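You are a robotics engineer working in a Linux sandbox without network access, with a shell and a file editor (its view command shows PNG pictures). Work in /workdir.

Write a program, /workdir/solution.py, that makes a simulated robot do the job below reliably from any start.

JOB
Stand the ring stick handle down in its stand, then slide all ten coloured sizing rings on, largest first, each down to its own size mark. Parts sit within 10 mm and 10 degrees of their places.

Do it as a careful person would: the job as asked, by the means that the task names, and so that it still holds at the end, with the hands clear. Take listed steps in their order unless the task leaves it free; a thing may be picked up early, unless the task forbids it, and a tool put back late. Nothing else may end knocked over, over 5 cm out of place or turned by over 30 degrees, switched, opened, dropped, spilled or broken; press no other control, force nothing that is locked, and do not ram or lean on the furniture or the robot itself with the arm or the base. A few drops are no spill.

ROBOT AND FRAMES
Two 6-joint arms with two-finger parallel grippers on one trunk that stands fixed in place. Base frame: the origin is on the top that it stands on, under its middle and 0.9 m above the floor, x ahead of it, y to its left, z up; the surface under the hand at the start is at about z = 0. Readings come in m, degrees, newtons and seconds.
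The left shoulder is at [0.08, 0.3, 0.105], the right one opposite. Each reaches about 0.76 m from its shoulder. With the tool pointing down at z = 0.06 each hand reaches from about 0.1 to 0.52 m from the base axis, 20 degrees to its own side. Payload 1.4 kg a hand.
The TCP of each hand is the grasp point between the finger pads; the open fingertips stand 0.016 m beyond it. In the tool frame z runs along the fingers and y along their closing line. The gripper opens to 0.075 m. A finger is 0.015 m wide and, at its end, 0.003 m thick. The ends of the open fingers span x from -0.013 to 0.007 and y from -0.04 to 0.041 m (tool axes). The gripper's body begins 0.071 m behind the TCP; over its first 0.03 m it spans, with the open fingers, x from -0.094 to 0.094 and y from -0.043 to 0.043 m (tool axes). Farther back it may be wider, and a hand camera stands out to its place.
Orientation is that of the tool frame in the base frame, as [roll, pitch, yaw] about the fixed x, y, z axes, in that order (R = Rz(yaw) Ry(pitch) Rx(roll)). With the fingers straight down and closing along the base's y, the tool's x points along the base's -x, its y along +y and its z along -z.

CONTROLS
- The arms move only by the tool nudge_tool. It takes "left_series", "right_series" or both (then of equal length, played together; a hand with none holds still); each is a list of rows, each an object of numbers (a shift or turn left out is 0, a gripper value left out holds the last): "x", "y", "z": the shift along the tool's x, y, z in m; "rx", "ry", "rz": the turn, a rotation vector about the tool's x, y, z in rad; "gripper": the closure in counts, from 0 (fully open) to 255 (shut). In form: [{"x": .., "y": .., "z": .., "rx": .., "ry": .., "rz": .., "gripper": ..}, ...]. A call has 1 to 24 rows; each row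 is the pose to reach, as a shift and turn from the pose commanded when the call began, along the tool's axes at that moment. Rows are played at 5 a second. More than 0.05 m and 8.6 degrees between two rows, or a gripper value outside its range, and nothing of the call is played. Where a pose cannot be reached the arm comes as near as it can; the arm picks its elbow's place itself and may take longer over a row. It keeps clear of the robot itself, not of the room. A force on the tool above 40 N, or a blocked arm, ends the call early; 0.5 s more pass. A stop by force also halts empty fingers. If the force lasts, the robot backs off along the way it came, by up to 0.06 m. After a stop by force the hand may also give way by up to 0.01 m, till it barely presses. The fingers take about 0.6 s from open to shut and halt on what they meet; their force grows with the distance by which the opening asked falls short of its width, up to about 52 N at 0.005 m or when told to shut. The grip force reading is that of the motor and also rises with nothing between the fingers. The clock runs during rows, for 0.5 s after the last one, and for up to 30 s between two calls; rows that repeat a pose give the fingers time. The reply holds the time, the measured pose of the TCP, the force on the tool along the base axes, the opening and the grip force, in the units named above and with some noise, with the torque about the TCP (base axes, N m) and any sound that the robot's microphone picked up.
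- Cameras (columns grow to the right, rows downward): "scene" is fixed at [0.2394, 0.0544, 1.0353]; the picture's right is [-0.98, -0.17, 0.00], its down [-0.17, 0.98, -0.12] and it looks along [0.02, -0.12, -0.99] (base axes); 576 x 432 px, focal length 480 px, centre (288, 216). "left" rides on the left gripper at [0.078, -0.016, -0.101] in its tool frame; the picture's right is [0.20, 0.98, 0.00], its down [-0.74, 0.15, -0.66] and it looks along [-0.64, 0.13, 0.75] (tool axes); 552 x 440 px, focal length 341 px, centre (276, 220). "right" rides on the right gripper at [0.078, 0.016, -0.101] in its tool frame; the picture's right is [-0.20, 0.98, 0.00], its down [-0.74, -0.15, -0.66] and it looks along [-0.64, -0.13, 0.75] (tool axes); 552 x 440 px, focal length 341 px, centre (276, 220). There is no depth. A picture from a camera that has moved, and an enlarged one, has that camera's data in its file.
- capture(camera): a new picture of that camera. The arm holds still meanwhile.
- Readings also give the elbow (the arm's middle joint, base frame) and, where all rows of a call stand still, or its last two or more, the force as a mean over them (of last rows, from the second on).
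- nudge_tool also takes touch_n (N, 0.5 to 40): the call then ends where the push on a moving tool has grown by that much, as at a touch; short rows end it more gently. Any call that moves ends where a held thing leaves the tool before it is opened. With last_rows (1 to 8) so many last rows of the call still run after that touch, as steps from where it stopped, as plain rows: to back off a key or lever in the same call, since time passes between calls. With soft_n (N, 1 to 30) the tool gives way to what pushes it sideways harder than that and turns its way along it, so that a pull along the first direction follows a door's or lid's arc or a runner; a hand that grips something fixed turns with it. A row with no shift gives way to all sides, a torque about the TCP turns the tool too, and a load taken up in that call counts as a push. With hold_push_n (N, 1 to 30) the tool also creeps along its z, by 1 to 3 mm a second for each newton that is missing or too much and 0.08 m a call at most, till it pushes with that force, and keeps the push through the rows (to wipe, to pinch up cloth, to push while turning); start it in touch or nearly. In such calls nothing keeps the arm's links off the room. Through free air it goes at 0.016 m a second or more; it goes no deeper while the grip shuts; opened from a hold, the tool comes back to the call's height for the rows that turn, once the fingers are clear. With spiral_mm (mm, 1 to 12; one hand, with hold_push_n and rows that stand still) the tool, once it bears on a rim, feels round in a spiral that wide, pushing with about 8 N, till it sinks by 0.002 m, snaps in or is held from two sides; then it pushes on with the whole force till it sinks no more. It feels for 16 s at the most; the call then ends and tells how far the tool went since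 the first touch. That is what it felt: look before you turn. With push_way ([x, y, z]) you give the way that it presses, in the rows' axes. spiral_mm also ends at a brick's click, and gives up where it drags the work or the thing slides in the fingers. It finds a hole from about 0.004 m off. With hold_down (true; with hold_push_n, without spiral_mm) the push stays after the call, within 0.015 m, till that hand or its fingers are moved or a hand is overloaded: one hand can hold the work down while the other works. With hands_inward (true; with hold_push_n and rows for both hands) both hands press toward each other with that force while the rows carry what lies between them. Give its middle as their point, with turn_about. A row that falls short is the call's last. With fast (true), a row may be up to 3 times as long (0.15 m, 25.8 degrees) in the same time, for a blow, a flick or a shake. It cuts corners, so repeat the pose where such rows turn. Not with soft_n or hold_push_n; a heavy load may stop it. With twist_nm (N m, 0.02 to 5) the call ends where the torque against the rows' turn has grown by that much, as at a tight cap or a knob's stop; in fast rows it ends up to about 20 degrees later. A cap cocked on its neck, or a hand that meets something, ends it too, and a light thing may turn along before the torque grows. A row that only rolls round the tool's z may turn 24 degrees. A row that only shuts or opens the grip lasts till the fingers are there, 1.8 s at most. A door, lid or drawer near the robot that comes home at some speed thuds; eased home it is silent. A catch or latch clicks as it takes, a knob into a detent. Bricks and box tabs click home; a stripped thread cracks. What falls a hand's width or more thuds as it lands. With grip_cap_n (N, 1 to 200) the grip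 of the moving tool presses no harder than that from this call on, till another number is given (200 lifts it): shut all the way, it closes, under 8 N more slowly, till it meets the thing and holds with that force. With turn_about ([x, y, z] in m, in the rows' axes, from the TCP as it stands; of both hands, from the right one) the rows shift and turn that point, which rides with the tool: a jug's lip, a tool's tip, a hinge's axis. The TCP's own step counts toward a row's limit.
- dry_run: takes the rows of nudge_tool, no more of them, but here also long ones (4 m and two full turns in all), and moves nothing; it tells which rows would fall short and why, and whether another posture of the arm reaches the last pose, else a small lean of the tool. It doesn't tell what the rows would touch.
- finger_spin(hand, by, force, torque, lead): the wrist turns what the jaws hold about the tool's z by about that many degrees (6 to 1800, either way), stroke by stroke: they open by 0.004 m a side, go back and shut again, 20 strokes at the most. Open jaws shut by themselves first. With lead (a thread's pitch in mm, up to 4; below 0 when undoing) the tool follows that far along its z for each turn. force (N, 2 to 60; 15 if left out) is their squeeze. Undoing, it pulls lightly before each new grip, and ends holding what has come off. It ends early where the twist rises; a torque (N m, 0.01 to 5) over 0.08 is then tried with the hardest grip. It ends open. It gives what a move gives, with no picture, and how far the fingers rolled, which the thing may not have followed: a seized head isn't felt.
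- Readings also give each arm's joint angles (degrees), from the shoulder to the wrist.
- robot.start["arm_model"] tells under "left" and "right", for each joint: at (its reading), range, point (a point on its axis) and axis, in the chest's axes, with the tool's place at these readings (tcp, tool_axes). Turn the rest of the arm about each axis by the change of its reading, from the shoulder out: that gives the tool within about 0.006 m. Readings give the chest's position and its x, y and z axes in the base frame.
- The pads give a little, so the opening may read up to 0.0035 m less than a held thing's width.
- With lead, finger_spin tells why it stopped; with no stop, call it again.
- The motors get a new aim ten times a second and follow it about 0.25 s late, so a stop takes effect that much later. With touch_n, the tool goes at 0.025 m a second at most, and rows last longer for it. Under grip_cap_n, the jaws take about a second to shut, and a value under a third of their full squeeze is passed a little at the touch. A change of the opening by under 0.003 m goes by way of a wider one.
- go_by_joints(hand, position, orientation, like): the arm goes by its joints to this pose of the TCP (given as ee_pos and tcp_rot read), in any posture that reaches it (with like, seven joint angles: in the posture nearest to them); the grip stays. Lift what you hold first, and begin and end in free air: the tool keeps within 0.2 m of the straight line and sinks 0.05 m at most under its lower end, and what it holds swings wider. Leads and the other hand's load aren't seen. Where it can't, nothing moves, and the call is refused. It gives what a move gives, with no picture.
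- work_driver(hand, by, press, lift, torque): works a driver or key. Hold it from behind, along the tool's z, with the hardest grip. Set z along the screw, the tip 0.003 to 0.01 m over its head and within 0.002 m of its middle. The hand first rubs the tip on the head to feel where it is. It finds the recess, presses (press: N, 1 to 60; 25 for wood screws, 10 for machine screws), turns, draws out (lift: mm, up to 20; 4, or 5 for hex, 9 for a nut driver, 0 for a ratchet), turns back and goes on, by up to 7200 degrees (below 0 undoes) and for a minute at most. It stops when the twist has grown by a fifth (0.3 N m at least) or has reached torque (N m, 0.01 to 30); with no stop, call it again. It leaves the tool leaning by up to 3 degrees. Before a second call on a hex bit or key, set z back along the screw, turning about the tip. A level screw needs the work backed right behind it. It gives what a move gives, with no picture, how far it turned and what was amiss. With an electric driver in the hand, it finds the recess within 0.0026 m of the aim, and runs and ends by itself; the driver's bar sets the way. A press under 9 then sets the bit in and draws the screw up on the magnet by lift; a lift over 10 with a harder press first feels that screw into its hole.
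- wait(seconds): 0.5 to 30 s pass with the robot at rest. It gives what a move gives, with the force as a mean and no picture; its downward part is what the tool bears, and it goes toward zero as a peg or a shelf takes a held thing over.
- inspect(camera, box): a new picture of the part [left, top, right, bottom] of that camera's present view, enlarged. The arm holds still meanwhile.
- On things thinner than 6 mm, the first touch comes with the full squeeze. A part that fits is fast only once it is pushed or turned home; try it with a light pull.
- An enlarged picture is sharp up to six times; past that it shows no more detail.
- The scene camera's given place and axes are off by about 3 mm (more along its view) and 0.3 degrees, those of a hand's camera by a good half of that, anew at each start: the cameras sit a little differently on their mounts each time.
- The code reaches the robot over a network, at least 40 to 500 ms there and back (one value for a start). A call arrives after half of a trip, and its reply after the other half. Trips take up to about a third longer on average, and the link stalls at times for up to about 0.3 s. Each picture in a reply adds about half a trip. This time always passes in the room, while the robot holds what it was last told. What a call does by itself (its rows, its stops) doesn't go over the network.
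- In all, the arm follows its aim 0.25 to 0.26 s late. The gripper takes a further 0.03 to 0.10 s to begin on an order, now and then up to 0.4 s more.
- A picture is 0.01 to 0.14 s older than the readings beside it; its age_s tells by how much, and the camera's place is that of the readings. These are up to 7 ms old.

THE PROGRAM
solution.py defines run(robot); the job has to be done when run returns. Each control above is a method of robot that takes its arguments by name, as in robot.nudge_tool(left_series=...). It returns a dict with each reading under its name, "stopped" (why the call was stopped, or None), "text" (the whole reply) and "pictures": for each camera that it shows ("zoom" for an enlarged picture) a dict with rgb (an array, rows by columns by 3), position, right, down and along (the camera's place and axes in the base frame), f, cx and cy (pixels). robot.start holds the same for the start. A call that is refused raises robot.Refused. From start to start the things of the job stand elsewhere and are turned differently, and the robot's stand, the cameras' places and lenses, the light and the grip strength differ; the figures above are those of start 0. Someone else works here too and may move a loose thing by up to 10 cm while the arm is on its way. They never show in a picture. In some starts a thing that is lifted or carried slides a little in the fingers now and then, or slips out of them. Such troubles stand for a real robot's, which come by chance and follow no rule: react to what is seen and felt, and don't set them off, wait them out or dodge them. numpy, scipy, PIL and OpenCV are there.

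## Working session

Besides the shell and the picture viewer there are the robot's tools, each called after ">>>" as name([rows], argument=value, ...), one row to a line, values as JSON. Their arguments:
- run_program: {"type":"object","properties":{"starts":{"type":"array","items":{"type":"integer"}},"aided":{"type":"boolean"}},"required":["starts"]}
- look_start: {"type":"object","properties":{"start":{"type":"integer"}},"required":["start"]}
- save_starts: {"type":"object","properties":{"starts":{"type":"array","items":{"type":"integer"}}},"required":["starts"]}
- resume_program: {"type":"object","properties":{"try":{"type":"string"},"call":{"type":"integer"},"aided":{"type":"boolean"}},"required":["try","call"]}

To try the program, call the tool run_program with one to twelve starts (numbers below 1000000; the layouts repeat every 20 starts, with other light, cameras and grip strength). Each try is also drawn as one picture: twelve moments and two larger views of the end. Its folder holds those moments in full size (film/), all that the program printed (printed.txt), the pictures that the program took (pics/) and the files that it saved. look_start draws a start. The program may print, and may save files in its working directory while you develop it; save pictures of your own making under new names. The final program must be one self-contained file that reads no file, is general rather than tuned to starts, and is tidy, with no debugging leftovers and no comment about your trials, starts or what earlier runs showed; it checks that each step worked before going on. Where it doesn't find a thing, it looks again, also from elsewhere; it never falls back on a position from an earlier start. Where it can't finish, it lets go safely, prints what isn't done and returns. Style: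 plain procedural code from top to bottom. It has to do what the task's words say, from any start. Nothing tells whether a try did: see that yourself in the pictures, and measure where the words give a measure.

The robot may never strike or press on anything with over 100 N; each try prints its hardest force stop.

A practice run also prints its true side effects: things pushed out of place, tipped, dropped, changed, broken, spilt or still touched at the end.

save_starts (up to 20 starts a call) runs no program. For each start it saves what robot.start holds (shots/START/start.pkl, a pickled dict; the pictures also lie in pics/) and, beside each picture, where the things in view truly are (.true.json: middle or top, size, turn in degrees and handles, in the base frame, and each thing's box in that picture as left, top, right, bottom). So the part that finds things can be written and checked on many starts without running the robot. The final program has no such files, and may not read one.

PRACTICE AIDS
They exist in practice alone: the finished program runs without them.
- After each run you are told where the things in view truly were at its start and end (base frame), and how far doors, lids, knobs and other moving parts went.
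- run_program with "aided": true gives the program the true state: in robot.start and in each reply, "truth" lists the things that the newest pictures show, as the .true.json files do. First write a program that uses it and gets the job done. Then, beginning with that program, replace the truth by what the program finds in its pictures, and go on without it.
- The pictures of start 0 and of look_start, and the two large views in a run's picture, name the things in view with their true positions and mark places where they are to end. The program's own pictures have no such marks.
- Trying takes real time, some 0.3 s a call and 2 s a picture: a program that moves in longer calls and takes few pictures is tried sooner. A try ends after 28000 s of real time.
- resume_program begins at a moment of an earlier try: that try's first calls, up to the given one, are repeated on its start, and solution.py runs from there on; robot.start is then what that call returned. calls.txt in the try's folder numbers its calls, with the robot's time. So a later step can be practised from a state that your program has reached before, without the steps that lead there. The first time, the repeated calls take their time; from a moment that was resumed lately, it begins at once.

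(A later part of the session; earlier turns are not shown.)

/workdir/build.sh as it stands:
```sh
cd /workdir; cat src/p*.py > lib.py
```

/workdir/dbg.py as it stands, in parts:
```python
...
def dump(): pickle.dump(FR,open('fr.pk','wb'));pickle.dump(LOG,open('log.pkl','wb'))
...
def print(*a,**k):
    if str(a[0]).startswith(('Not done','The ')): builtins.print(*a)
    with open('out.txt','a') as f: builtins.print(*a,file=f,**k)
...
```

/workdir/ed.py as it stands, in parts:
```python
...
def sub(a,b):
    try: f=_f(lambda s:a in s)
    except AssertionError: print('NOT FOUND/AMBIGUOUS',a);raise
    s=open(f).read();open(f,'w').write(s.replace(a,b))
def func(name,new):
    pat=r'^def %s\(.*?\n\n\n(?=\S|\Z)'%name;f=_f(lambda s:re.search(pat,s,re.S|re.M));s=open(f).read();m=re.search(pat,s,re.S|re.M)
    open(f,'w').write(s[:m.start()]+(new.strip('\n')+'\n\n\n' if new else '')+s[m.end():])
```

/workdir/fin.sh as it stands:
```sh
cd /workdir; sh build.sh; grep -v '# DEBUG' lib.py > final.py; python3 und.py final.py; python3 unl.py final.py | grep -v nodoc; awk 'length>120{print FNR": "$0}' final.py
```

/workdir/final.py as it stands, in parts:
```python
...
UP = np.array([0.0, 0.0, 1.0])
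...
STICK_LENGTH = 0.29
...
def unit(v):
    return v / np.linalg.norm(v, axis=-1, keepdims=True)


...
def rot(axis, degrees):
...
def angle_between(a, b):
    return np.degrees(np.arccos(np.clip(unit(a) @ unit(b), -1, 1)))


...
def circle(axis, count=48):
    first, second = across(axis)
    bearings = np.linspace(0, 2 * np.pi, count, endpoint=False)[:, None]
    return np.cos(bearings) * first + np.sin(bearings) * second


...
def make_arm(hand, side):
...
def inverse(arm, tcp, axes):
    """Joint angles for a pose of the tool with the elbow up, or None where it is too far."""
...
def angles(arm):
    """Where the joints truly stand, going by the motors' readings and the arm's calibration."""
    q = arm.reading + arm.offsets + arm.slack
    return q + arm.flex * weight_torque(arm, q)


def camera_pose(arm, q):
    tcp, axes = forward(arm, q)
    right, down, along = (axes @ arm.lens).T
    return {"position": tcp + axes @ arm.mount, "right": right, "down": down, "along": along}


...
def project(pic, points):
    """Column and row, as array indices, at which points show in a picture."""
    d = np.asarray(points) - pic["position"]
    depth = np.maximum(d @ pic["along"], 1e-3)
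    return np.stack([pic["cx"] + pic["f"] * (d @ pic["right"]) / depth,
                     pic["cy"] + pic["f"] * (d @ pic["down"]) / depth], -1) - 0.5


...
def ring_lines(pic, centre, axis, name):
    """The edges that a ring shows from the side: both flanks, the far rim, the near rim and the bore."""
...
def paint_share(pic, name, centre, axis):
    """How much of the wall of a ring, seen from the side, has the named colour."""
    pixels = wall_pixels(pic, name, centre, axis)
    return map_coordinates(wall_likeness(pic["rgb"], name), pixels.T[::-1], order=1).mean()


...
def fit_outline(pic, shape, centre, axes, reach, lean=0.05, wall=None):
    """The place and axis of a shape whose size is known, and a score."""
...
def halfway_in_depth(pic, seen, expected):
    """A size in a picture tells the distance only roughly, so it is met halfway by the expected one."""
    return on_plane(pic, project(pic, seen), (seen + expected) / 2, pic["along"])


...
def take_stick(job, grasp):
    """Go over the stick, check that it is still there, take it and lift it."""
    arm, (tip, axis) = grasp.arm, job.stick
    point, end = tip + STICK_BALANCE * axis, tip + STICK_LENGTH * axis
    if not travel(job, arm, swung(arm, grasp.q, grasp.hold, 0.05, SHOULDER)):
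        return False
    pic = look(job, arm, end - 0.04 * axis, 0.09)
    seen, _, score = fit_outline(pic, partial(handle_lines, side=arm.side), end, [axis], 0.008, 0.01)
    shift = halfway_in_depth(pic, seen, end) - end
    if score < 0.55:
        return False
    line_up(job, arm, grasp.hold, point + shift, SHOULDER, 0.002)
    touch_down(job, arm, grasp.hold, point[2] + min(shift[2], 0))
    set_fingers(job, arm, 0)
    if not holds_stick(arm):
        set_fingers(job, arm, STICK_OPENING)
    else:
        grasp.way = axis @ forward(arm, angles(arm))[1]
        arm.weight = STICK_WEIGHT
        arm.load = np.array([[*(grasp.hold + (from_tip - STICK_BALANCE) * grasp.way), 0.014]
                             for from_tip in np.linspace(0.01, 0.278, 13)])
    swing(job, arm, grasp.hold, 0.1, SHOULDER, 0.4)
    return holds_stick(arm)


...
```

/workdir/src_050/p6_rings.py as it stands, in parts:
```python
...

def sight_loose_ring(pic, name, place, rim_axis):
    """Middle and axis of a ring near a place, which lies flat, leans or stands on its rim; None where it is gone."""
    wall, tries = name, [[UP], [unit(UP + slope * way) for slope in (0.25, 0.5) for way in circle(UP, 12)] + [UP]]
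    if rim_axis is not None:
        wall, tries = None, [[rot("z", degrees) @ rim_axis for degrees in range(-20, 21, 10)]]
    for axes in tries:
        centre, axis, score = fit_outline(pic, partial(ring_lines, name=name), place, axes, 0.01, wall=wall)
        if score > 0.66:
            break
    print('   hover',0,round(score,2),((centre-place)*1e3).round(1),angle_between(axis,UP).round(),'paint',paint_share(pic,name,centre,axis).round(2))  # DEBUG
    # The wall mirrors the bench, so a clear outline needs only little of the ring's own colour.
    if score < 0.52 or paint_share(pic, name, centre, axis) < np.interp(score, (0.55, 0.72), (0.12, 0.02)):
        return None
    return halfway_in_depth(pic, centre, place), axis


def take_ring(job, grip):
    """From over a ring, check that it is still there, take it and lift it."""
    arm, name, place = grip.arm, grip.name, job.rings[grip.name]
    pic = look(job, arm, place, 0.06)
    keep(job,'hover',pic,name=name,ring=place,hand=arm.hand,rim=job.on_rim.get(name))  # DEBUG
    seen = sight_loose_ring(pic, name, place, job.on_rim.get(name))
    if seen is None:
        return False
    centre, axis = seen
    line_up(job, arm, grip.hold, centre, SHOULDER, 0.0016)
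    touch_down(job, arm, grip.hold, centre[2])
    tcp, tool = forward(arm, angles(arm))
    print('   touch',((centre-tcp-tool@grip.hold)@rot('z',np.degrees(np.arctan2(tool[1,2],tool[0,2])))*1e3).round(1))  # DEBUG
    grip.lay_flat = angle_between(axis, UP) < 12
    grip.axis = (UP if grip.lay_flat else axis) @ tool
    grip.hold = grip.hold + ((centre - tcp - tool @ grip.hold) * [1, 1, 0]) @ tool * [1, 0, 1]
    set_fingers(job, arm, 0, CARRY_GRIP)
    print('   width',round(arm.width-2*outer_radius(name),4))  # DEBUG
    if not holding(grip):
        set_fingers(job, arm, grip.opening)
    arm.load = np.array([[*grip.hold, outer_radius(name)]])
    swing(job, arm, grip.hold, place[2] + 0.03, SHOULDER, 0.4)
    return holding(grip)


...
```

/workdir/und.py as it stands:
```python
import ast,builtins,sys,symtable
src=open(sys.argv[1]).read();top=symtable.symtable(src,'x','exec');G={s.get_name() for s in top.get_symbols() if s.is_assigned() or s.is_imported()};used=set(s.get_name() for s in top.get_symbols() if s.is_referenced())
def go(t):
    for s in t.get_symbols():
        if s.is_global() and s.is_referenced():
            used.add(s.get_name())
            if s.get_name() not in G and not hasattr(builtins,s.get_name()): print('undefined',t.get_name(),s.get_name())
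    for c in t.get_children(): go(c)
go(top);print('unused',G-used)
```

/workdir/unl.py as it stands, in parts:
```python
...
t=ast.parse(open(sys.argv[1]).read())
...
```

View /tmp/s228.png

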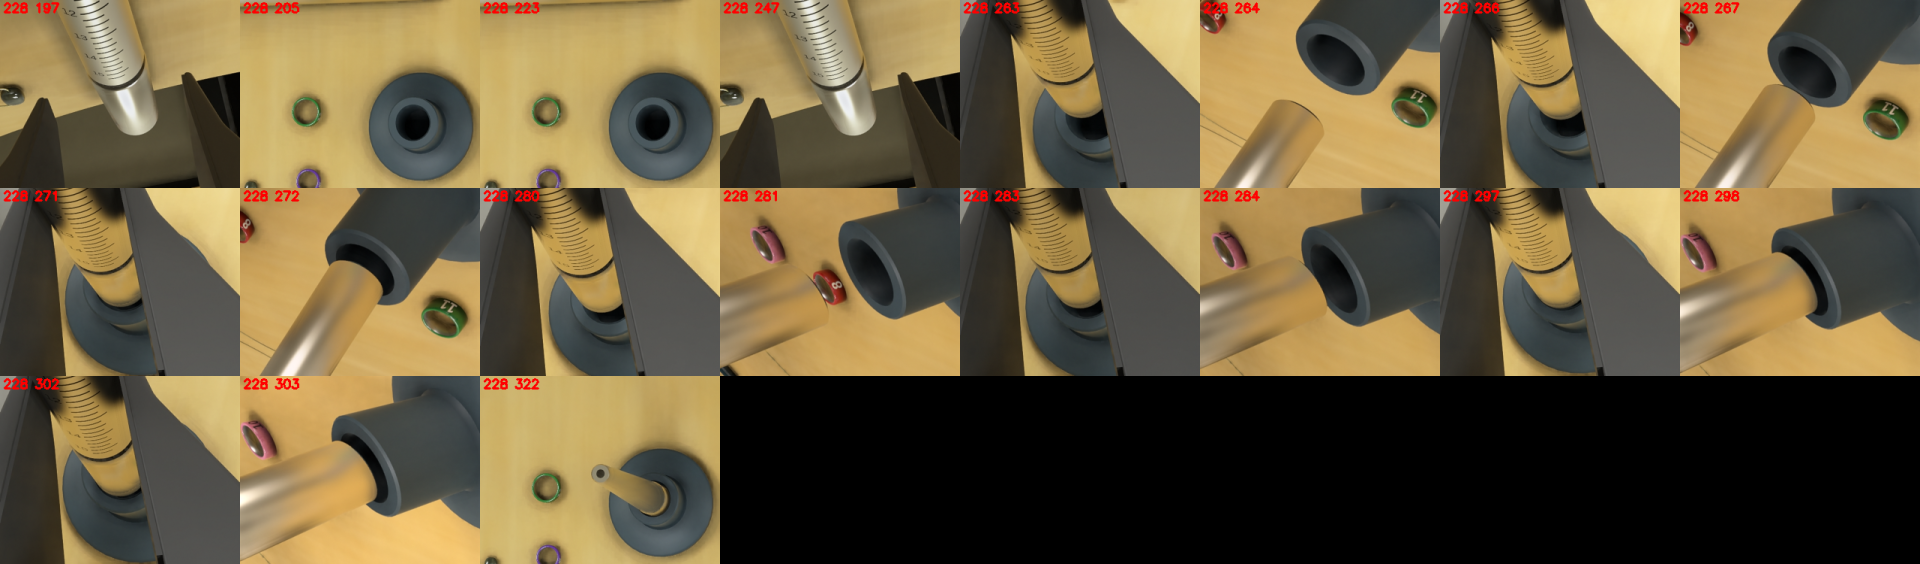

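```bash
cd /workdir && for d in runs/*; do s=${d##*start}; if [ -f $d/out.txt ] && [ $((s%20)) -eq 7 ] 2>/dev/null; then echo "$d: $(grep -A1 '^== black' $d/out.txt | grep hover | awk '{print $3}' | tr '\n' ' ')"; fi; done 2>/dev/null; echo; echo collar scores; cat runs/0[45]*/out.txt | grep '^   collar' | awk '{print $3}' | sort -n | head -12 | tr '\n' ' '; cat runs/0[45]*/out.txt | grep -c '^   collar'; echo hover; cat runs/0[45]*/out.txt | grep '^   hover' | awk '{print $3}' | sort -n | head -30 | tr '\n' ' ';  cat runs/0[45]*/out.txt | grep -c '^   hover'; grep -n DEBUG src/p*.py | grep -E "keep" | cut -c1-200; sed -n 160,182p runs/051_start228/calls.txt | tr '\n' ';'
```

```text
runs/019_start7: 0.7 0.63 
runs/033_start67: 0.64 
runs/041_start87: 0.61 
runs/047_start147: 0.6 
runs/052_start227: 0.56 0.71 

collar scores
0.52 0.57 0.58 0.59 0.59 0.64 0.65 0.71 0.72 0.73 0.73 0.74 68
hover
0.42 0.42 0.42 0.43 0.43 0.46 0.49 0.49 0.5 0.52 0.55 0.56 0.56 0.56 0.58 0.59 0.59 0.6 0.6 0.6 0.61 0.61 0.61 0.61 0.61 0.61 0.61 0.62 0.62 0.62 527
src/p4b_bench.py:39:                    keep(job,'round',pics[-1])  # DEBUG
src/p4b_bench.py:48:    keep(job,'above',above)  # DEBUG
src/p4b_bench.py:88:        keep(job,'tipscene',pic,fit=tip);print('tip',round(score,2),(tip-expected)*1e3)  # DEBUG
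src/p5_stick.py:70:    keep(job,'collar',pic,stick=(tip,axis));print('   collar',job.robot.n,round(score,2),shift*1e3)  # DEBUG
src/p5_stick.py:94:    keep(job,'neck',pic,end=hole+gap,way=way,fit=(end,way,hole));print('   neck',np.round([hole_score,end_score],2),(gap*1e3).round(1),(met*1e3).round(1),(np.linalg.norm(np.cross(me
src/p5_stick.py:112:    keep(job,'handle',pic,end=e0,way=w0,hole=grasp.hole,fit=(end,way,hole));print('   handle',job.robot.n,np.round([end_score,hole_score],2),((end-e0)*1e3).round(1),angle_between(w
src/p6_rings.py:125:    keep(job,'hover',pic,name=name,ring=place,hand=arm.hand,rim=job.on_rim.get(name))  # DEBUG
src/p6_rings.py:176:    keep(job,'own',own,name=grip.name,hand=arm.hand,grip=copy(grip),ring=(ring,axis),fit=tip);keep(job,'side',side,name=grip.name,ring=(ring_aside,axis),fit=tip_aside);print('   si
src/p6_rings.py:252:    keep(job,'seat',pic,name=name);print('   seat',np.round(max(found,default=(0,0))[0],2),np.round([max(found,default=(0,0))[1]*1e3],1),rel(name),len(found))  # DEBUG
160 222.5 s inspect;161 222.9 s inspect;162 223.3 s inspect;163 223.7 s inspect;164 224.1 s inspect;165 224.5 s inspect;166 234.0 s nudge_tool;167 235.8 s nudge_tool;168 236.3 s dry_run;169 240.2 s nudge_tool;170 243.9 s nudge_tool;171 244.2 s inspect;172 245.6 s nudge_tool;173 247.2 s nudge_tool;174 247.4 s dry_run;175 251.2 s nudge_tool;176 254.9 s nudge_tool;177 255.9 s go_by_joints;178 256.2 s inspect;179 256.7 s capture;180 257.1 s inspect;181 257.4 s inspect;182 257.8 s inspect;
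```

```bash
cd /workdir && cat > chk228.py <<'E'
import pickle,json,cv2,numpy as np,glob
from final import *
np.set_printoptions(precision=2,suppress=True)
L=pickle.load(open('runs/052_start228/log.pkl','rb'))
e=[x for x in L if x['tag']=='collar'][0]
def load(f): return cv2.imread(f)[...,::-1].astype(np.float32)/255
tip,axis=e['stick']; end=tip+STICK_LENGTH*axis
print({k:v for k,v in e['pic'].items() if k in('f','cx','cy')})
ims=[]
for f in ['runs/052_start228/'+e['pic']['file'],'runs/051_start228/pics/197_zoom.png','runs/051_start228/pics/247_zoom.png']:
    pic=dict(e['pic'],rgb=load(f))
    if 'pics' in f:
        j=json.load(open(f[:-4]+'.json')); pic.update({k:j[k] for k in('f','cx','cy')}); print(j)
    for d in ([0,0,0],[.002,0,0],[-.002,0,0],[0,.002,0],[0,-.002,0],[0,-.004,0],[0,-.006,0]):
        seen,ax,score=fit_outline(pic,partial(handle_lines,side=-1),end+d,[axis],0.008,0.01)
        print(d,round(score,2),(seen-end)*1e3)
E
python3 chk228.py; grep -B1 -A3 -E '^   collar [0-9]+ 0.(5|6)' runs/0[45]*/out.txt | grep -E "collar" | cut -c1-120; grep -B1 -E '^   hover [0-9]+ 0.(4|5[0-6])' runs/0[45]*/out.txt | cut -c1-140
```

```text
{'f': 1006.9, 'cx': 273.0, 'cy': 351.4}
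[0, 0, 0] 0.77 [ 0.06  3.49 -1.29]
[0.002, 0, 0] 0.77 [ 0.32  3.5  -1.39]
[-0.002, 0, 0] 0.78 [ 0.17  3.46 -1.34]
[0, 0.002, 0] 0.78 [ 0.01  3.48 -1.27]
[0, -0.002, 0] 0.46 [13.58  3.   -4.73]
[0, -0.004, 0] 0.77 [-0.82  3.55 -1.08]
[0, -0.006, 0] 0.25 [-0.34 -3.13 -0.12]
{'position': [0.3453, -0.0674, 0.0941], 'right': [0.1551, 0.9636, 0.2175], 'down': [0.1814, -0.2443, 0.9526], 'along': [0.9711, -0.1082, -0.2127], 'f': 1006.5, 'cx': 271.6, 'cy': 354.3, 'age_s': 0.051}
[0, 0, 0] 0.48 [-5.22  3.82 -1.8 ]
[0.002, 0, 0] 0.79 [ 0.03  3.43 -3.23]
[-0.002, 0, 0] 0.79 [-0.16  3.46 -3.18]
[0, 0.002, 0] 0.79 [ 0.09  3.42 -3.24]
[0, -0.002, 0] 0.79 [-0.41  3.49 -3.11]
[0, -0.004, 0] 0.79 [-0.37  3.47 -3.13]
[0, -0.006, 0] 0.21 [ 1.78 -5.53  3.99]
{'position': [0.3446, -0.0687, 0.094], 'right': [0.158, 0.9637, 0.2155], 'down': [0.1812, -0.2429, 0.953], 'along': [0.9707, -0.1116, -0.2129], 'f': 1006.5, 'cx': 262.7, 'cy': 354.3, 'age_s': 0.046}
[0, 0, 0] 0.48 [-0.62  4.61 -2.61]
[0.002, 0, 0] 0.48 [ 4.69  4.45 -4.01]
[-0.002, 0, 0] 0.79 [ 1.13  4.55 -3.11]
[0, 0.002, 0] 0.77 [ 0.47  4.62 -2.94]
[0, -0.002, 0] 0.77 [ 0.51  4.62 -2.94]
[0, -0.004, 0] 0.79 [ 1.14  4.58 -3.12]
[0, -0.006, 0] 0.26 [-0.78 -2.86  1.51]
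runs/041_start89/out.txt:   collar 172 0.59 [-1.593 -1.236 -0.732]
runs/046_start118/out.txt:   collar 229 0.65 [-0.771  1.246 -1.004]
runs/046_start118/out.txt:   collar 458 0.52 [-1.254  1.106 -0.803]
runs/046_start139/out.txt:   collar 172 0.64 [-4.169  1.251 -2.324]
runs/047_start144/out.txt:   collar 171 0.57 [-4.165 -1.394 -2.074]
runs/048_start141/out.txt:   collar 172 0.59 [-3.494  1.668 -3.524]
runs/048_start198/out.txt:   collar 174 0.58 [-4.116  0.881 -2.856]
runs/040_start65/out.txt-== white 888 right 45 0 [ 41. -26. 157.  -2.  89.   0.] 45 [ 0. -0. -0.]
runs/040_start65/out.txt:   hover 0 0.42 [9.6 8.8 1.9] 23.0 paint 0.25
--
runs/040_start65/out.txt-== white 1218 right 45 12 [ 56. -16. 146.  14. 125.  46.] 45 [ 0. -0. -0.]
runs/040_start65/out.txt:   hover 0 0.43 [5.9 4.7 2.4] 25.0 paint 0.19
--
runs/040_start65/out.txt-== white 1327 right 45 14 [ 26. -16. 146.  13.  53. -45.] 45 [ 0. -0. -0.]
runs/040_start65/out.txt:   hover 0 0.42 [4.2 2.3 4.3] 25.0 paint 0.23
--
runs/040_start65/out.txt-== white 1437 right 45 18 [ 60.  -6. 134.  33. 133.  74.] 45 [ 0. -0. -0.]
runs/040_start65/out.txt:   hover 0 0.52 [1.5 6.3 3.5] 26.0 paint 0.2
--
runs/040_start65/out.txt-== white 1546 right 45 24 [ 60.   6. 121.  55. 133. 102.] 45 [ 0. -0. -0.]
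runs/040_start65/out.txt:   hover 0 0.46 [1.6 5.4 3.4] 24.0 paint 0.21
--
runs/040_start65/out.txt-== white 1655 right 45 40 [ 41. -26. 156.  -2.  89.   0.] 45 [ 0. -0. -0.]
runs/040_start65/out.txt:   hover 0 0.43 [1.  3.7 4.3] 25.0 paint 0.23
--
runs/040_start65/out.txt-== white 1765 left 45 45 [ 63.  17. 116.  -2.  89.   1.] 59 [ 0. -0. -0.]
runs/040_start65/out.txt:   hover 0 0.56 [4.5 0.5 3. ] 24.0 paint 0.27
--
runs/040_start65/out.txt-== purple 2011 right 45 4 [ 43.   3. 131.  -4.  89.   1.] 45 [-0.766 -0.643  0.   ]
runs/040_start65/out.txt:   hover 0 0.42 [ 1.7 -3.  -0.9] 79.0 paint 0.8
--
runs/040_start65/out.txt-== purple 2255 right 45 44 [ 43.   3. 131.  -4.  89.   1.] 45 [-0.766 -0.643  0.   ]
runs/040_start65/out.txt:   hover 0 0.56 [ 2.6 -0.7 -0.8] 91.0 paint 0.51
--
runs/041_start104/out.txt-== black 399 left 25 63 [ 26. -43. 151.  41. 104.  33.] 39 [0.991 0.131 0.   ]
runs/041_start104/out.txt:   hover 0 0.49 [-0.4  0.1 -1.1] 27.0 paint 0.72
--
runs/045_start113/out.txt-== purple 552 left 45 15 [ 46.  -8. 140.  12.  54. -43.] 45 [0.131 0.991 0.   ]
runs/045_start113/out.txt:   hover 0 0.55 [ 2.3 -2.7  1.7] 17.0 paint 0.4
--
runs/046_start133/out.txt-== purple 614 left 45 20 [ 44.  -4. 134.  21.  49. -57.] 45 [0.383 0.924 0.   ]
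runs/046_start133/out.txt:   hover 0 0.49 [ 0.9 -0.   1. ] 27.0 paint 0.38
--
runs/052_start227/out.txt-== black 379 right 45 46 [ 71.  43.  66.  47.  48. -62.] 49 [-0.  0.  0.]
runs/052_start227/out.txt:   hover 0 0.56 [ 2.3 -2.2  0.8] 12.0 paint 0.9
```

```bash
cd /workdir && cat > chk227.py <<'E'
import pickle,json,cv2,numpy as np,glob,sys
from final import *
np.set_printoptions(precision=1,suppress=True)
L=pickle.load(open('runs/052_start227/log.pkl','rb'))
e=[x for x in L if x['tag']=='hover' and x['name']=='black'][0]
def load(f): return cv2.imread(f)[...,::-1].astype(np.float32)/255
place=e['ring']; true=np.array(e['truth']['black sizing ring']['centre'])
def pics():
  for n in (452,467,482,495,510):
    f='runs/051_start227/pics/%d_zoom'%n; j=json.load(open(f+'.json'))
    nom=make_arm('right',-1); cam=np.column_stack([j['right'],j['down'],j['along']]); axes=cam@nom.lens.T
    q=inverse(nom,np.array(j['position'])-axes@nom.mount,axes)
    arm=copy(e['arms'][1]); arm.reading=q
    yield n,dict(rgb=load(f+'.png'),f=j['f'],cx=j['cx'],cy=j['cy'],**camera_pose(arm,angles(arm)))
  yield 0,dict(e['pic'],rgb=load('runs/052_start227/'+e['pic']['file']))
if __name__=='__main__':
  ims=[]
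  for n,pic in pics():
    col=[]
    for axes in [[UP], [unit(UP + slope * way) for slope in (0.25, 0.5) for way in circle(UP, 12)] + [UP]]:
        c,a,s=fit_outline(pic,partial(ring_lines,name='black'),place,axes,0.01,wall='black')
        print(n,round(s,2),(c-true)*1e3,round(angle_between(a,UP)),round(paint_share(pic,'black',c,a),2))
        im=np.uint8(np.clip(pic['rgb'][...,::-1]**.7*255,0,255)).copy()
        for l in ring_lines(pic,c,a,'black'):
            for p in project(pic,l)[::2]: cv2.circle(im,tuple(np.int32(p.round())),1,(0,0,255),-1)
        h,w=im.shape[:2]; col.append(cv2.resize(im[h//4:3*h//4,w//4:3*w//4],(320,250)))
    ims.append(np.vstack(col))
  cv2.imwrite('/tmp/b227.png',np.hstack(ims))
E
python3 chk227.py; ls *.py | tr '\n' ' '
```

```text
452 0.63 [1.2 1.  0.4] 1 0.84
452 0.56 [ 2.7 -4.9  0.8] 11 0.91
467 0.57 [0.8 0.5 0.8] 0 0.84
467 0.43 [-0.5  1.7 -1. ] 12 0.87
482 0.74 [-1.   3.4 -1.1] 1 0.88
482 0.53 [ 2.4 -5.9  0.3] 12 0.95
495 0.62 [0.6 0.4 0.3] 1 0.85
495 0.5 [ 1.6 -4.6  0.4] 11 0.91
510 0.56 [1.4 0.5 0.9] 0 0.85
510 0.43 [-2.8  2.9  1. ] 27 0.86
0 0.63 [2.6 1.3 1. ] 0 0.82
0 0.56 [ 3.2 -3.3  0.8] 12 0.9
ab.py b1.py b2.py b3.py b4.py b5.py b6.py b_wring.py bl.py cal0.py cal1.py cal2.py cal3.py cal4.py cal5.py chk227.py chk228.py count_tries.py dbg.py dev.py e1.py e2.py e2e.py e3.py e3b.py e4.py e5.py e6.py e7.py e8.py e9.py e_tw.py ed.py ev1.py ev2.py ev3.py final.py final_042.py final_050.py g1.py g2.py h1.py h10.py h2.py h2b.py h3.py h4.py h5.py h6.py h7.py h8.py h8r.py h9.py h9r.py hh.py hn.py inj.py kin.py kin0.py lab.py lib.py lib020.py lib_old.py mc1.py mklab.py mkres.py mont.py off.py ov.py pl.py r1.py r2.py reg.py retry_sheet.py rt.py s1.py s2.py s3.py s4.py s5.py solution.py st1.py st2.py st3.py st4.py st5.py t.py t18.py t19.py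 t_stick.py tidy1.py und.py unl.py v1.py v2.py v3.py vis0.py yaw.py 
```

View /tmp/b227.png

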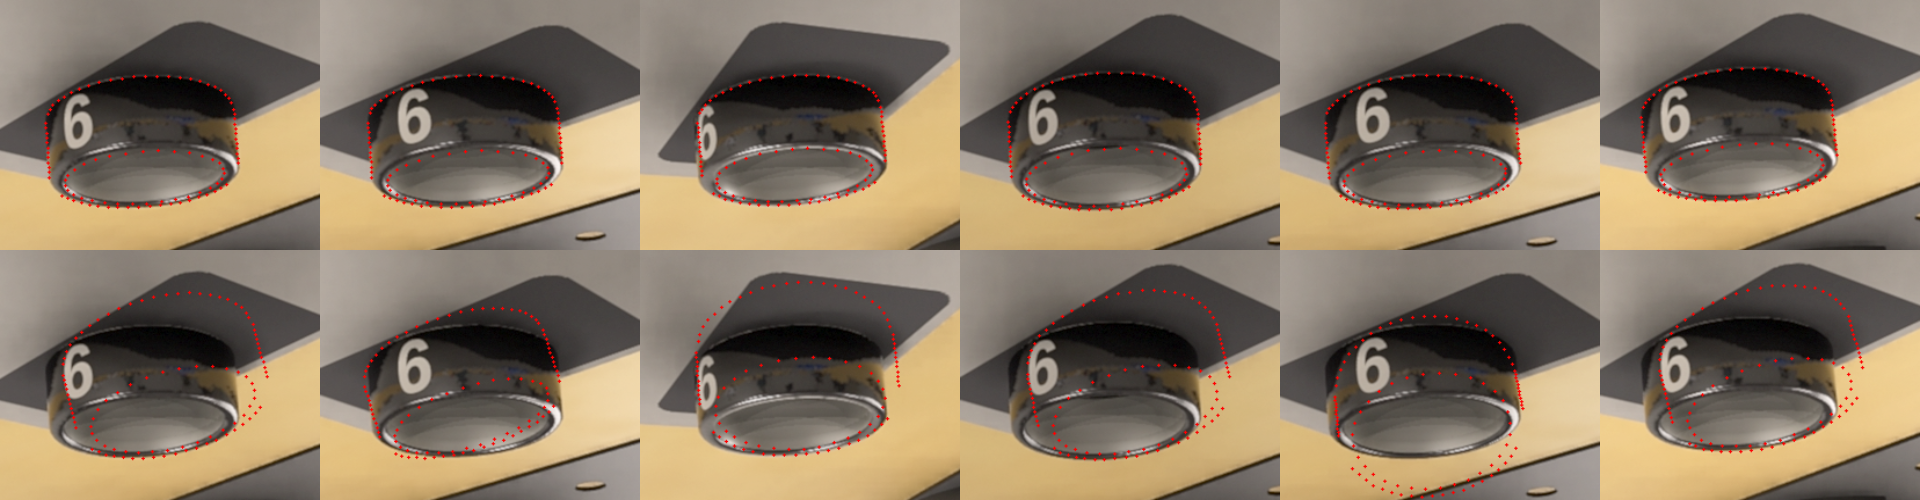

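```bash
cd /workdir && nproc && cat > chk_hover.py <<'E'
import os; os.environ['OMP_NUM_THREADS']='1'; os.environ['OPENBLAS_NUM_THREADS']='1'
import pickle,json,cv2,numpy as np,glob,sys
from multiprocessing import Pool
from final import *
cv2.setNumThreads(1)
np.set_printoptions(precision=1,suppress=True)
def load(f): return cv2.imread(f)[...,::-1].astype(np.float32)/255
def one(d):
    out=[]
    try: L=pickle.load(open(d+'/log.pkl','rb'))
    except Exception: return out
    for e in L:
        if e['tag']!='hover' or e.get('rim') is not None or not os.path.exists(d+'/'+e['pic']['file']): continue
        n=e['name']; t=e['truth'].get(n+' sizing ring')
        if t is None: continue
        pic=dict(e['pic'],rgb=load(d+'/'+e['pic']['file'])); R=[]
        for axes in [[UP], [unit(UP + slope * way) for slope in (0.25, 0.5) for way in circle(UP, 12)] + [UP],[unit(UP + .25 * way) for way in circle(UP, 12)],[unit(UP + .5 * way) for way in circle(UP, 12)]]:
            c,a,s=fit_outline(pic,partial(ring_lines,name=n),e['ring'],axes,0.01,wall=n)
            R.append((round(s,2),round(paint_share(pic,n,c,a),2),round(angle_between(a,UP)),round(np.linalg.norm(np.cross(c-t['centre'],unit(c-pic['position'])))*1e3,1)))
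            if R[0][0]>0.66 and t.get('tilt',0)<8: break
        out.append((d[5:],e['pic']['file'][:4],n,t.get('tilt'),R))
    return out
if __name__=='__main__':
    with Pool(os.cpu_count()) as p: O=sum(p.map(one,sorted(glob.glob('runs/03[3-9]*')+glob.glob('runs/0[45]*')),1),[])
    pickle.dump(O,open('/tmp/hover.pk','wb')); print(len(O))
    for o in O:
        if len(o[4])>1 and '040_start65' not in o[0]: print(*o[:4],*['%.2f/%.2f/%d/%.1f'%r for r in o[4]])
E
time python3 chk_hover.py
```

```text
2
654
033_start65 k018 orange 0 0.64/0.95/2/0.7 0.64/0.95/2/0.7 0.47/0.92/13/2.3 0.38/0.98/14/1.8
033_start67 k049 black 0 0.64/0.95/2/1.4 0.64/0.95/2/1.4 0.49/1.00/14/3.0 0.49/1.00/23/3.9
033_start73 k055 purple 20 0.48/0.65/3/1.0 0.72/0.63/19/0.8 0.72/0.63/19/0.8 0.57/0.61/22/1.0
033_start74 k028 green 24 0.36/0.76/4/0.7 0.61/0.82/25/1.4 0.49/0.80/16/1.9 0.61/0.82/25/1.4
033_start74 k031 green 0 0.61/0.48/2/1.5 0.61/0.48/2/1.5 0.58/0.52/11/1.1 0.66/0.53/24/2.4
033_start76 k021 orange 0 0.65/0.98/1/0.7 0.65/0.98/1/0.7 0.56/0.94/16/3.0 0.34/1.00/17/1.9
033_start77 k056 white 0 0.62/0.82/1/2.7 0.62/0.82/1/2.7 0.48/0.82/15/3.2 0.47/0.86/29/4.0
033_start78 k089 yellow 0 0.66/0.57/1/1.9 0.61/0.50/14/1.9 0.61/0.50/14/1.9 0.53/0.48/23/1.7
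033_start84 k044 black 20 0.40/0.77/8/1.4 0.56/0.76/27/1.3 0.53/0.76/17/0.8 0.56/0.76/27/1.3
033_start84 k072 black 90 0.50/0.82/5/56.7 0.49/0.92/21/56.2 0.47/0.76/14/56.7 0.49/0.92/21/56.2
033_start84 k100 black 90 0.33/0.72/1/48.3 0.48/0.72/26/52.9 0.46/0.74/16/51.7 0.48/0.72/26/52.9
033_start84 k128 black 90 0.43/0.62/10/54.6 0.42/0.50/27/68.0 0.54/0.54/16/57.2 0.42/0.50/27/68.0
033_start84 k156 black 90 0.30/0.73/11/40.6 0.47/0.68/29/46.1 0.38/0.67/13/44.8 0.47/0.68/29/46.1
033_start84 k184 black 90 0.43/0.91/4/47.3 0.41/0.83/14/46.5 0.41/0.83/14/46.5 0.38/0.98/29/46.4
033_start84 k212 black 90 0.47/0.72/0/45.9 0.48/0.86/15/43.8 0.48/0.86/15/43.8 0.55/0.70/27/43.9
033_start84 k240 black 90 0.45/0.76/0/63.9 0.40/0.91/12/62.0 0.40/0.91/12/62.0 0.48/0.92/30/64.0
033_start84 k268 black 90 0.52/0.81/3/61.4 0.50/0.85/14/62.1 0.50/0.85/14/62.1 0.33/0.93/27/60.9
033_start84 k296 black 90 0.35/0.73/7/63.7 0.47/0.74/25/64.8 0.42/0.74/16/64.7 0.47/0.74/25/64.8
035_start77 k005 white 0 0.65/0.93/1/1.5 0.65/0.93/1/1.5 0.36/0.95/8/0.2 0.32/0.94/20/1.1
036_start76 k003 pink 0 0.65/0.37/2/2.9 0.65/0.37/2/2.9 0.47/0.42/8/1.8 0.55/0.43/27/5.2
036_start76 k008 teal 3 0.61/0.92/1/1.6 0.48/0.93/17/2.7 0.48/0.93/17/2.7 0.52/0.88/25/3.5
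037_start65 k000 blue 0 0.66/0.59/1/1.3 0.66/0.59/1/1.3 0.52/0.66/10/0.8 0.47/0.60/28/5.4
041_start104 k044 black 20 0.37/0.72/3/0.9 0.49/0.72/27/0.7 0.56/0.66/16/0.7 0.49/0.72/27/0.7
041_start104 k046 black 20 0.41/0.74/2/1.4 0.64/0.73/27/1.9 0.74/0.72/20/1.0 0.64/0.73/27/1.9
041_start104 k048 black 0 0.64/0.91/1/3.0 0.64/0.91/1/3.0 0.53/0.87/15/3.0 0.44/0.84/24/3.7
041_start82 k038 black 0 0.64/0.70/2/2.8 0.64/0.70/2/2.8 0.58/0.64/12/2.9 0.50/0.64/25/3.6
041_start82 k066 yellow 35 0.41/0.74/2/3.4 0.65/0.81/29/1.2 0.62/0.72/14/1.6 0.65/0.81/29/1.2
041_start87 k039 pink 0 0.61/0.80/2/0.9 0.61/0.80/2/0.9 0.47/0.80/15/1.5 0.44/0.72/26/0.8
041_start87 k052 black 0 0.61/0.88/1/1.5 0.61/0.88/1/1.5 0.43/0.97/12/1.6 0.47/0.85/29/2.8
041_start94 k032 green 24 0.39/0.75/4/2.0 0.73/0.75/25/3.1 0.72/0.77/21/2.6 0.73/0.75/25/3.1
041_start95 k053 pink 0 0.66/0.86/1/0.6 0.66/0.86/1/0.6 0.50/0.82/15/2.9 0.38/0.86/21/2.4
041_start95 k060 black 0 0.62/0.96/1/0.8 0.62/0.96/1/0.8 0.46/0.93/13/1.0 0.41/0.93/25/4.9
041_start99 k013 blue 0 0.64/0.74/2/1.7 0.64/0.74/2/1.7 0.44/0.71/12/1.8 0.54/0.65/29/4.4
045_start112 k038 black 0 0.64/0.85/1/1.9 0.64/0.85/1/1.9 0.51/0.82/14/0.6 0.43/0.82/24/1.8
045_start113 k034 pink 0 0.62/0.73/1/1.5 0.62/0.73/1/1.5 0.39/0.83/13/2.4 0.49/0.70/25/3.8
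045_start113 k066 purple 20 0.50/0.47/3/3.2 0.55/0.40/17/3.1 0.55/0.40/17/3.1 0.75/0.35/21/3.1
045_start114 k034 green 24 0.40/0.75/3/2.2 0.73/0.76/25/2.1 0.72/0.76/21/1.2 0.73/0.76/25/2.1
045_start116 k050 orange 0 0.65/0.97/1/1.5 0.65/0.97/1/1.5 0.52/0.86/12/1.5 0.46/0.89/26/2.8
046_start126 k044 black 0 0.61/0.84/1/2.6 0.61/0.84/1/2.6 0.42/0.75/16/2.7 0.53/0.63/27/2.7
046_start132 k016 blue 0 0.66/0.17/1/3.2 0.66/0.17/1/3.2 0.55/0.32/15/1.6 0.43/0.31/24/2.5
046_start132 k044 black 0 0.61/0.77/1/0.5 0.61/0.77/1/0.5 0.44/0.69/11/1.6 0.39/0.89/31/2.3
046_start133 k061 pink 0 0.61/0.73/1/1.7 0.61/0.73/1/1.7 0.40/0.90/17/1.9 0.42/0.79/27/4.0
046_start133 k091 purple 20 0.50/0.46/2/2.9 0.49/0.38/27/3.7 0.77/0.23/20/3.1 0.49/0.38/27/3.7
046_start133 k093 purple 20 0.50/0.59/6/2.4 0.88/0.62/21/2.1 0.84/0.62/18/2.1 0.88/0.62/21/2.1
046_start134 k024 green 24 0.40/0.75/3/2.4 0.73/0.76/25/2.0 0.79/0.77/21/1.5 0.73/0.76/25/2.0
046_start134 k056 white 0 0.66/0.95/0/1.4 0.66/0.95/0/1.4 0.60/0.96/3/1.2 0.37/0.96/16/1.5
046_start135 k038 black 0 0.66/0.59/2/2.8 0.66/0.59/2/2.8 0.50/0.67/11/2.3 0.39/0.62/24/1.7
046_start137 k021 orange 0 0.66/0.89/2/4.1 0.66/0.89/2/4.1 0.50/0.84/14/4.5 0.41/0.86/25/2.6
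046_start137 k062 white 0 0.61/0.82/1/5.5 0.61/0.82/1/5.5 0.45/0.86/14/5.8 0.48/0.85/27/6.1
047_start142 k069 yellow 34 0.49/0.09/5/2.2 0.64/0.13/28/2.4 0.56/0.12/13/2.9 0.64/0.13/28/2.4
047_start144 k066 black 20 0.37/0.82/3/2.7 0.58/0.76/17/0.3 0.58/0.76/17/0.3 0.46/0.80/27/0.4
047_start144 k077 red 0 0.65/0.61/1/1.4 0.65/0.61/1/1.4 0.51/0.62/15/1.7 0.51/0.55/29/2.5
047_start144 k084 white 0 0.66/0.81/1/1.7 0.66/0.81/1/1.7 0.42/0.86/9/5.4 0.33/0.92/22/5.3
047_start147 k040 black 0 0.60/0.87/1/1.4 0.60/0.87/1/1.4 0.52/0.95/14/0.7 0.39/0.95/24/1.4
047_start148 k023 orange 0 0.66/0.90/2/4.9 0.66/0.90/2/4.9 0.43/0.84/15/6.8 0.36/0.92/28/4.0
047_start152 k033 black 0 0.63/0.91/1/1.4 0.63/0.91/1/1.4 0.52/0.87/11/1.9 0.45/0.97/25/2.2
047_start177 k064 white 0 0.59/0.83/1/2.8 0.59/0.83/1/2.8 0.47/0.80/15/2.9 0.50/0.84/28/4.5
047_start178 k078 yellow 0 0.64/0.64/1/2.6 0.59/0.62/11/2.5 0.59/0.62/11/2.5 0.41/0.79/30/4.9
048_start126 k044 black 0 0.60/0.83/1/0.9 0.60/0.83/1/0.9 0.56/0.84/12/2.4 0.45/0.74/27/1.9
048_start141 k029 pink 0 0.66/0.82/2/1.4 0.66/0.82/2/1.4 0.52/0.79/14/1.6 0.51/0.76/28/4.3
048_start144 k038 black 20 0.51/0.80/12/3.3 0.75/0.80/24/5.4 0.85/0.80/20/4.6 0.75/0.80/24/5.4
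048_start144 k069 black 180 0.66/0.85/2/1.6 0.66/0.85/2/1.6 0.47/0.83/9/2.4 0.43/0.70/27/3.4
048_start144 k087 white 0 0.65/0.81/1/1.2 0.65/0.81/1/1.2 0.38/0.87/9/6.3 0.30/0.92/25/5.4
048_start158 k072 yellow 0 0.66/0.55/1/4.2 0.62/0.57/12/4.2 0.62/0.57/12/4.2 0.51/0.49/27/4.4
048_start198 k082 yellow 0 0.66/0.54/2/2.0 0.60/0.50/13/2.3 0.60/0.50/13/2.3 0.64/0.55/23/2.1
052_start227 k017 orange 0 0.62/0.98/1/1.2 0.62/0.98/1/1.2 0.53/0.98/3/0.3 0.40/0.99/12/1.1
052_start227 k038 black 0 0.63/0.82/0/2.8 0.56/0.90/12/0.8 0.56/0.90/12/0.8 0.38/0.97/24/4.0
real	1m50.139s
user	3m31.125s
sys	0m3.144s
```

```bash
cd /workdir && cat ed.py && diff -r src src_050 && python3 - <<'E'
from ed import *
import re
s=open('src/p6_rings.py').read()
i=s.index('def sight_loose_ring'); print(s[i:s.index('def take_ring')])
E
```

```text
import re,glob
def _f(test):
    fs=[f for f in sorted(glob.glob('/workdir/src/p*.py')) if test(open(f).read())];assert len(fs)==1,fs;return fs[0]
def sub(a,b):
    try: f=_f(lambda s:a in s)
    except AssertionError: print('NOT FOUND/AMBIGUOUS',a);raise
    s=open(f).read();open(f,'w').write(s.replace(a,b))
def func(name,new):
    pat=r'^def %s\(.*?\n\n\n(?=\S|\Z)'%name;f=_f(lambda s:re.search(pat,s,re.S|re.M));s=open(f).read();m=re.search(pat,s,re.S|re.M)
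    open(f,'w').write(s[:m.start()]+(new.strip('\n')+'\n\n\n' if new else '')+s[m.end():])
def sight_loose_ring(pic, name, place, rim_axis):
    """Middle and axis of a ring near a place, which lies flat, leans or stands on its rim; None where it is gone."""
    wall, tries = name, [[UP], [unit(UP + slope * way) for slope in (0.25, 0.5) for way in circle(UP, 12)] + [UP]]
    if rim_axis is not None:
        wall, tries = None, [[rot("z", degrees) @ rim_axis for degrees in range(-20, 21, 10)]]
    for axes in tries:
        centre, axis, score = fit_outline(pic, partial(ring_lines, name=name), place, axes, 0.01, wall=wall)
        if score > 0.66:
            break
    print('   hover',0,round(score,2),((centre-place)*1e3).round(1),angle_between(axis,UP).round(),'paint',paint_share(pic,name,centre,axis).round(2))  # DEBUG
    # The wall mirrors the bench, so a clear outline needs only little of the ring's own colour.
    if score < 0.52 or paint_share(pic, name, centre, axis) < np.interp(score, (0.55, 0.72), (0.12, 0.02)):
        return None
    return halfway_in_depth(pic, centre, place), axis
```

```bash
cd /workdir && python3 - <<'E'
from ed import *
func('sight_loose_ring','''
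def sight_loose_ring(pic, name, place, rim_axis):
    """Middle and axis of a ring near a place, which lies flat, leans or stands on its rim; None where it is gone."""
    fit = partial(fit_outline, pic, partial(ring_lines, name=name), place, reach=0.01)
    if rim_axis is not None:
        centre, axis, score = fit([rot("z", degrees) @ rim_axis for degrees in range(-20, 21, 10)])
    else:
        centre, axis, score = fit([UP], wall=name)
    if rim_axis is None and score < 0.66:
        aslant = max((fit(unit(UP + slope * circle(UP, 12)), wall=name) for slope in (0.25, 0.38, 0.55)),
                     key=itemgetter(2))
        if aslant[2] > score + 0.1:
            centre, axis, score = aslant
    print('   hover',0,round(score,2),((centre-place)*1e3).round(1),angle_between(axis,UP).round(),'paint',paint_share(pic,name,centre,axis).round(2))  # DEBUG
    # The wall mirrors the bench, so a clear outline needs only little of the ring's own colour.
    if score < 0.52 or paint_share(pic, name, centre, axis) < np.interp(score, (0.55, 0.72), (0.12, 0.02)):
        return None
    return halfway_in_depth(pic, centre, place), axis
''')
sub('''    seen, _, score = fit_outline(pic, partial(handle_lines, side=arm.side), end, [axis], 0.008, 0.01)
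''','''    fits = [fit_outline(pic, partial(handle_lines, side=arm.side), end + slid * axis, [axis], 0.008, 0.01)
            for slid in np.linspace(-0.004, 0.004, 5)]
    seen, _, score = max(fits, key=itemgetter(2))
''')
E
sh fin.sh; diff final.py final_050.py; cat > chk_both.py <<'E'
import os; os.environ['OMP_NUM_THREADS']='1'; os.environ['OPENBLAS_NUM_THREADS']='1'
import pickle,json,cv2,numpy as np,glob,sys
from multiprocessing import Pool
from final import *
import final_050 as old
cv2.setNumThreads(1)
np.set_printoptions(precision=1,suppress=True)
def load(f): return cv2.imread(f)[...,::-1].astype(np.float32)/255
HARD={(o[0],o[1]) for o in pickle.load(open('/tmp/hover.pk','rb')) if len(o[4])>1}
def one(d):
    out=[]
    try: L=pickle.load(open(d+'/log.pkl','rb'))
    except Exception: return out
    for e in L:
        if e['tag'] not in('hover','collar') or not os.path.exists(d+'/'+e['pic']['file']): continue
        pic=dict(e['pic'],rgb=load(d+'/'+e['pic']['file']))
        if e['tag']=='collar':
            tip,axis=e['stick']; end=tip+STICK_LENGTH*axis
            side=min(e['arms'],key=lambda a:np.linalg.norm(camera_pose(a,a.reading)['position']-pic['position'])).side
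            F=[fit_outline(pic,partial(handle_lines,side=side),end+s*axis,[axis],0.008,0.01) for s in np.linspace(-.004,.004,5)]
            b=max(F,key=itemgetter(2))
            out.append(('C',d[5:],round(F[2][2],2),round(b[2],2),(F[2][0]-end)*1e3,(b[0]-end)*1e3))
        elif (d[5:],e['pic']['file'][:4]) in HARD:
            n=e['name']; t=e['truth'][n+' sizing ring']
            R=[f(pic,n,e['ring'],None) for f in (old.sight_loose_ring,sight_loose_ring)]
            out.append(('H',d[5:],e['pic']['file'][:4],n,t['tilt'],round(np.linalg.norm(e['ring']-t['centre'])*1e3),*[None if r is None else round(angle_between(r[1],UP)) for r in R]))
    return out
if __name__=='__main__':
    with Pool(2) as p: O=sum(p.map(one,sorted(glob.glob('runs/03[3-9]*')+glob.glob('runs/0[45]*')),1),[])
    C=[o for o in O if o[0]=='C']; print(len(C),'collar min old/new',sorted(o[2] for o in C)[:1],sorted(o[3] for o in C)[:3])
    for o in C:
        if o[3]-o[2]>.05 or o[3]<.7: print(*o)
    for o in O:
        if o[0]=='H' and not(o[4]<8 and o[6] is not None and o[6]<4 and o[7] is not None and o[7]<4): print(*o)
    import chk227
    print([(n,(lambda r: r and round(angle_between(r[1],UP)))(sight_loose_ring(p,'black',chk227.place,None))) for n,p in chk227.pics()])
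E
time python3 chk_both.py
```

```text
unused {'run'}
1541,1543c1541
<     fits = [fit_outline(pic, partial(handle_lines, side=arm.side), end + slid * axis, [axis], 0.008, 0.01)
<             for slid in np.linspace(-0.004, 0.004, 5)]
<     seen, _, score = max(fits, key=itemgetter(2))
---
>     seen, _, score = fit_outline(pic, partial(handle_lines, side=arm.side), end, [axis], 0.008, 0.01)
1804c1802
<     fit = partial(fit_outline, pic, partial(ring_lines, name=name), place, reach=0.01)
---
>     wall, tries = name, [[UP], [unit(UP + slope * way) for slope in (0.25, 0.5) for way in circle(UP, 12)] + [UP]]
1806,1813c1804,1808
<         centre, axis, score = fit([rot("z", degrees) @ rim_axis for degrees in range(-20, 21, 10)])
<     else:
<         centre, axis, score = fit([UP], wall=name)
<     if rim_axis is None and score < 0.66:
<         aslant = max((fit(unit(UP + slope * circle(UP, 12)), wall=name) for slope in (0.25, 0.38, 0.55)),
<                      key=itemgetter(2))
<         if aslant[2] > score + 0.1:
<             centre, axis, score = aslant
---
>         wall, tries = None, [[rot("z", degrees) @ rim_axis for degrees in range(-20, 21, 10)]]
>     for axes in tries:
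>         centre, axis, score = fit_outline(pic, partial(ring_lines, name=name), place, axes, 0.01, wall=wall)
>         if score > 0.66:
>             break
79 collar min old/new [np.float64(0.52)] [np.float64(0.71), np.float64(0.72), np.float64(0.73)]
C 041_start89 0.59 0.76 [-2.8 -1.1 -0.4] [-0.9 -1.3 -0.7]
C 046_start118 0.65 0.78 [-1.1  1.2 -0.9] [-3.1  1.1 -0.4]
C 046_start118 0.52 0.78 [-2.   2.3 -0.4] [-0.9  0.7 -0.7]
C 046_start139 0.64 0.79 [-7.2  1.  -1.2] [-3.   1.5 -2.6]
C 047_start144 0.57 0.76 [-7.4 -1.1 -0.9] [-3.5 -1.5 -2.1]
C 048_start141 0.59 0.78 [-6.1  1.9 -2.6] [-0.6  1.3 -4.2]
C 048_start198 0.58 0.78 [-7.3  1.1 -1.7] [ 1.1  0.3 -4.2]
H 033_start73 k055 purple 20 4 19 20
H 033_start74 k028 green 24 3 25 24
H 033_start84 k044 black 20 2 27 20
H 033_start84 k072 black 90 78 None None
H 033_start84 k100 black 90 79 None 20
H 033_start84 k128 black 90 85 None 22
H 033_start84 k156 black 90 79 None 21
H 033_start84 k184 black 90 78 None None
H 033_start84 k212 black 90 78 None None
H 033_start84 k240 black 90 78 None None
H 033_start84 k268 black 90 77 None None
H 033_start84 k296 black 90 78 None None
H 036_start76 k008 teal 3 11 None 1
H 040_start65 k029 green 180 1 1 1
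H 040_start65 k064 black 180 1 1 1
H 040_start65 k111 white 90 305 None None
H 040_start65 k139 white 90 303 2 2
H 040_start65 k167 white 90 304 None None
H 040_start65 k195 white 90 305 None 2
H 040_start65 k223 white 90 305 None None
H 040_start65 k251 white 90 305 None 2
H 040_start65 k279 white 90 304 None None
H 040_start65 k307 white 90 304 None None
H 040_start65 k335 white 90 305 24 None
H 040_start65 k363 white 90 383 3 3
H 040_start65 k419 purple 90 291 22 13
H 040_start65 k449 purple 90 15 0 0
H 041_start104 k044 black 20 1 None 20
H 041_start104 k046 black 20 1 27 20
H 041_start82 k066 yellow 35 2 29 29
H 041_start94 k032 green 24 3 25 22
H 045_start113 k066 purple 20 3 17 21
H 045_start114 k034 green 24 1 25 22
H 046_start133 k091 purple 20 4 None 20
H 046_start133 k093 purple 20 4 21 21
H 046_start134 k024 green 24 2 25 21
H 047_start142 k069 yellow 34 2 28 20
H 047_start144 k066 black 20 2 17 20
H 047_start178 k078 yellow 0 2 11 1
H 048_start144 k038 black 20 2 24 20
H 048_start144 k069 black 180 2 2 2
H 048_start198 k082 yellow 0 2 13 2
H 052_start227 k038 black 0 1 12 0
[(452, 1), (467, 0), (482, 1), (495, 1), (510, 0), (0, 0)]
real	1m49.402s
user	3m25.738s
sys	0m0.419s
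```

```bash
cd /workdir && cp final.py solution.py && cp final.py final_053.py && cp -r src src_053 && grep -c -E "DEBUG|TRUTH|pickle" solution.py; python3 -c "import solution"
```

```text
0
```

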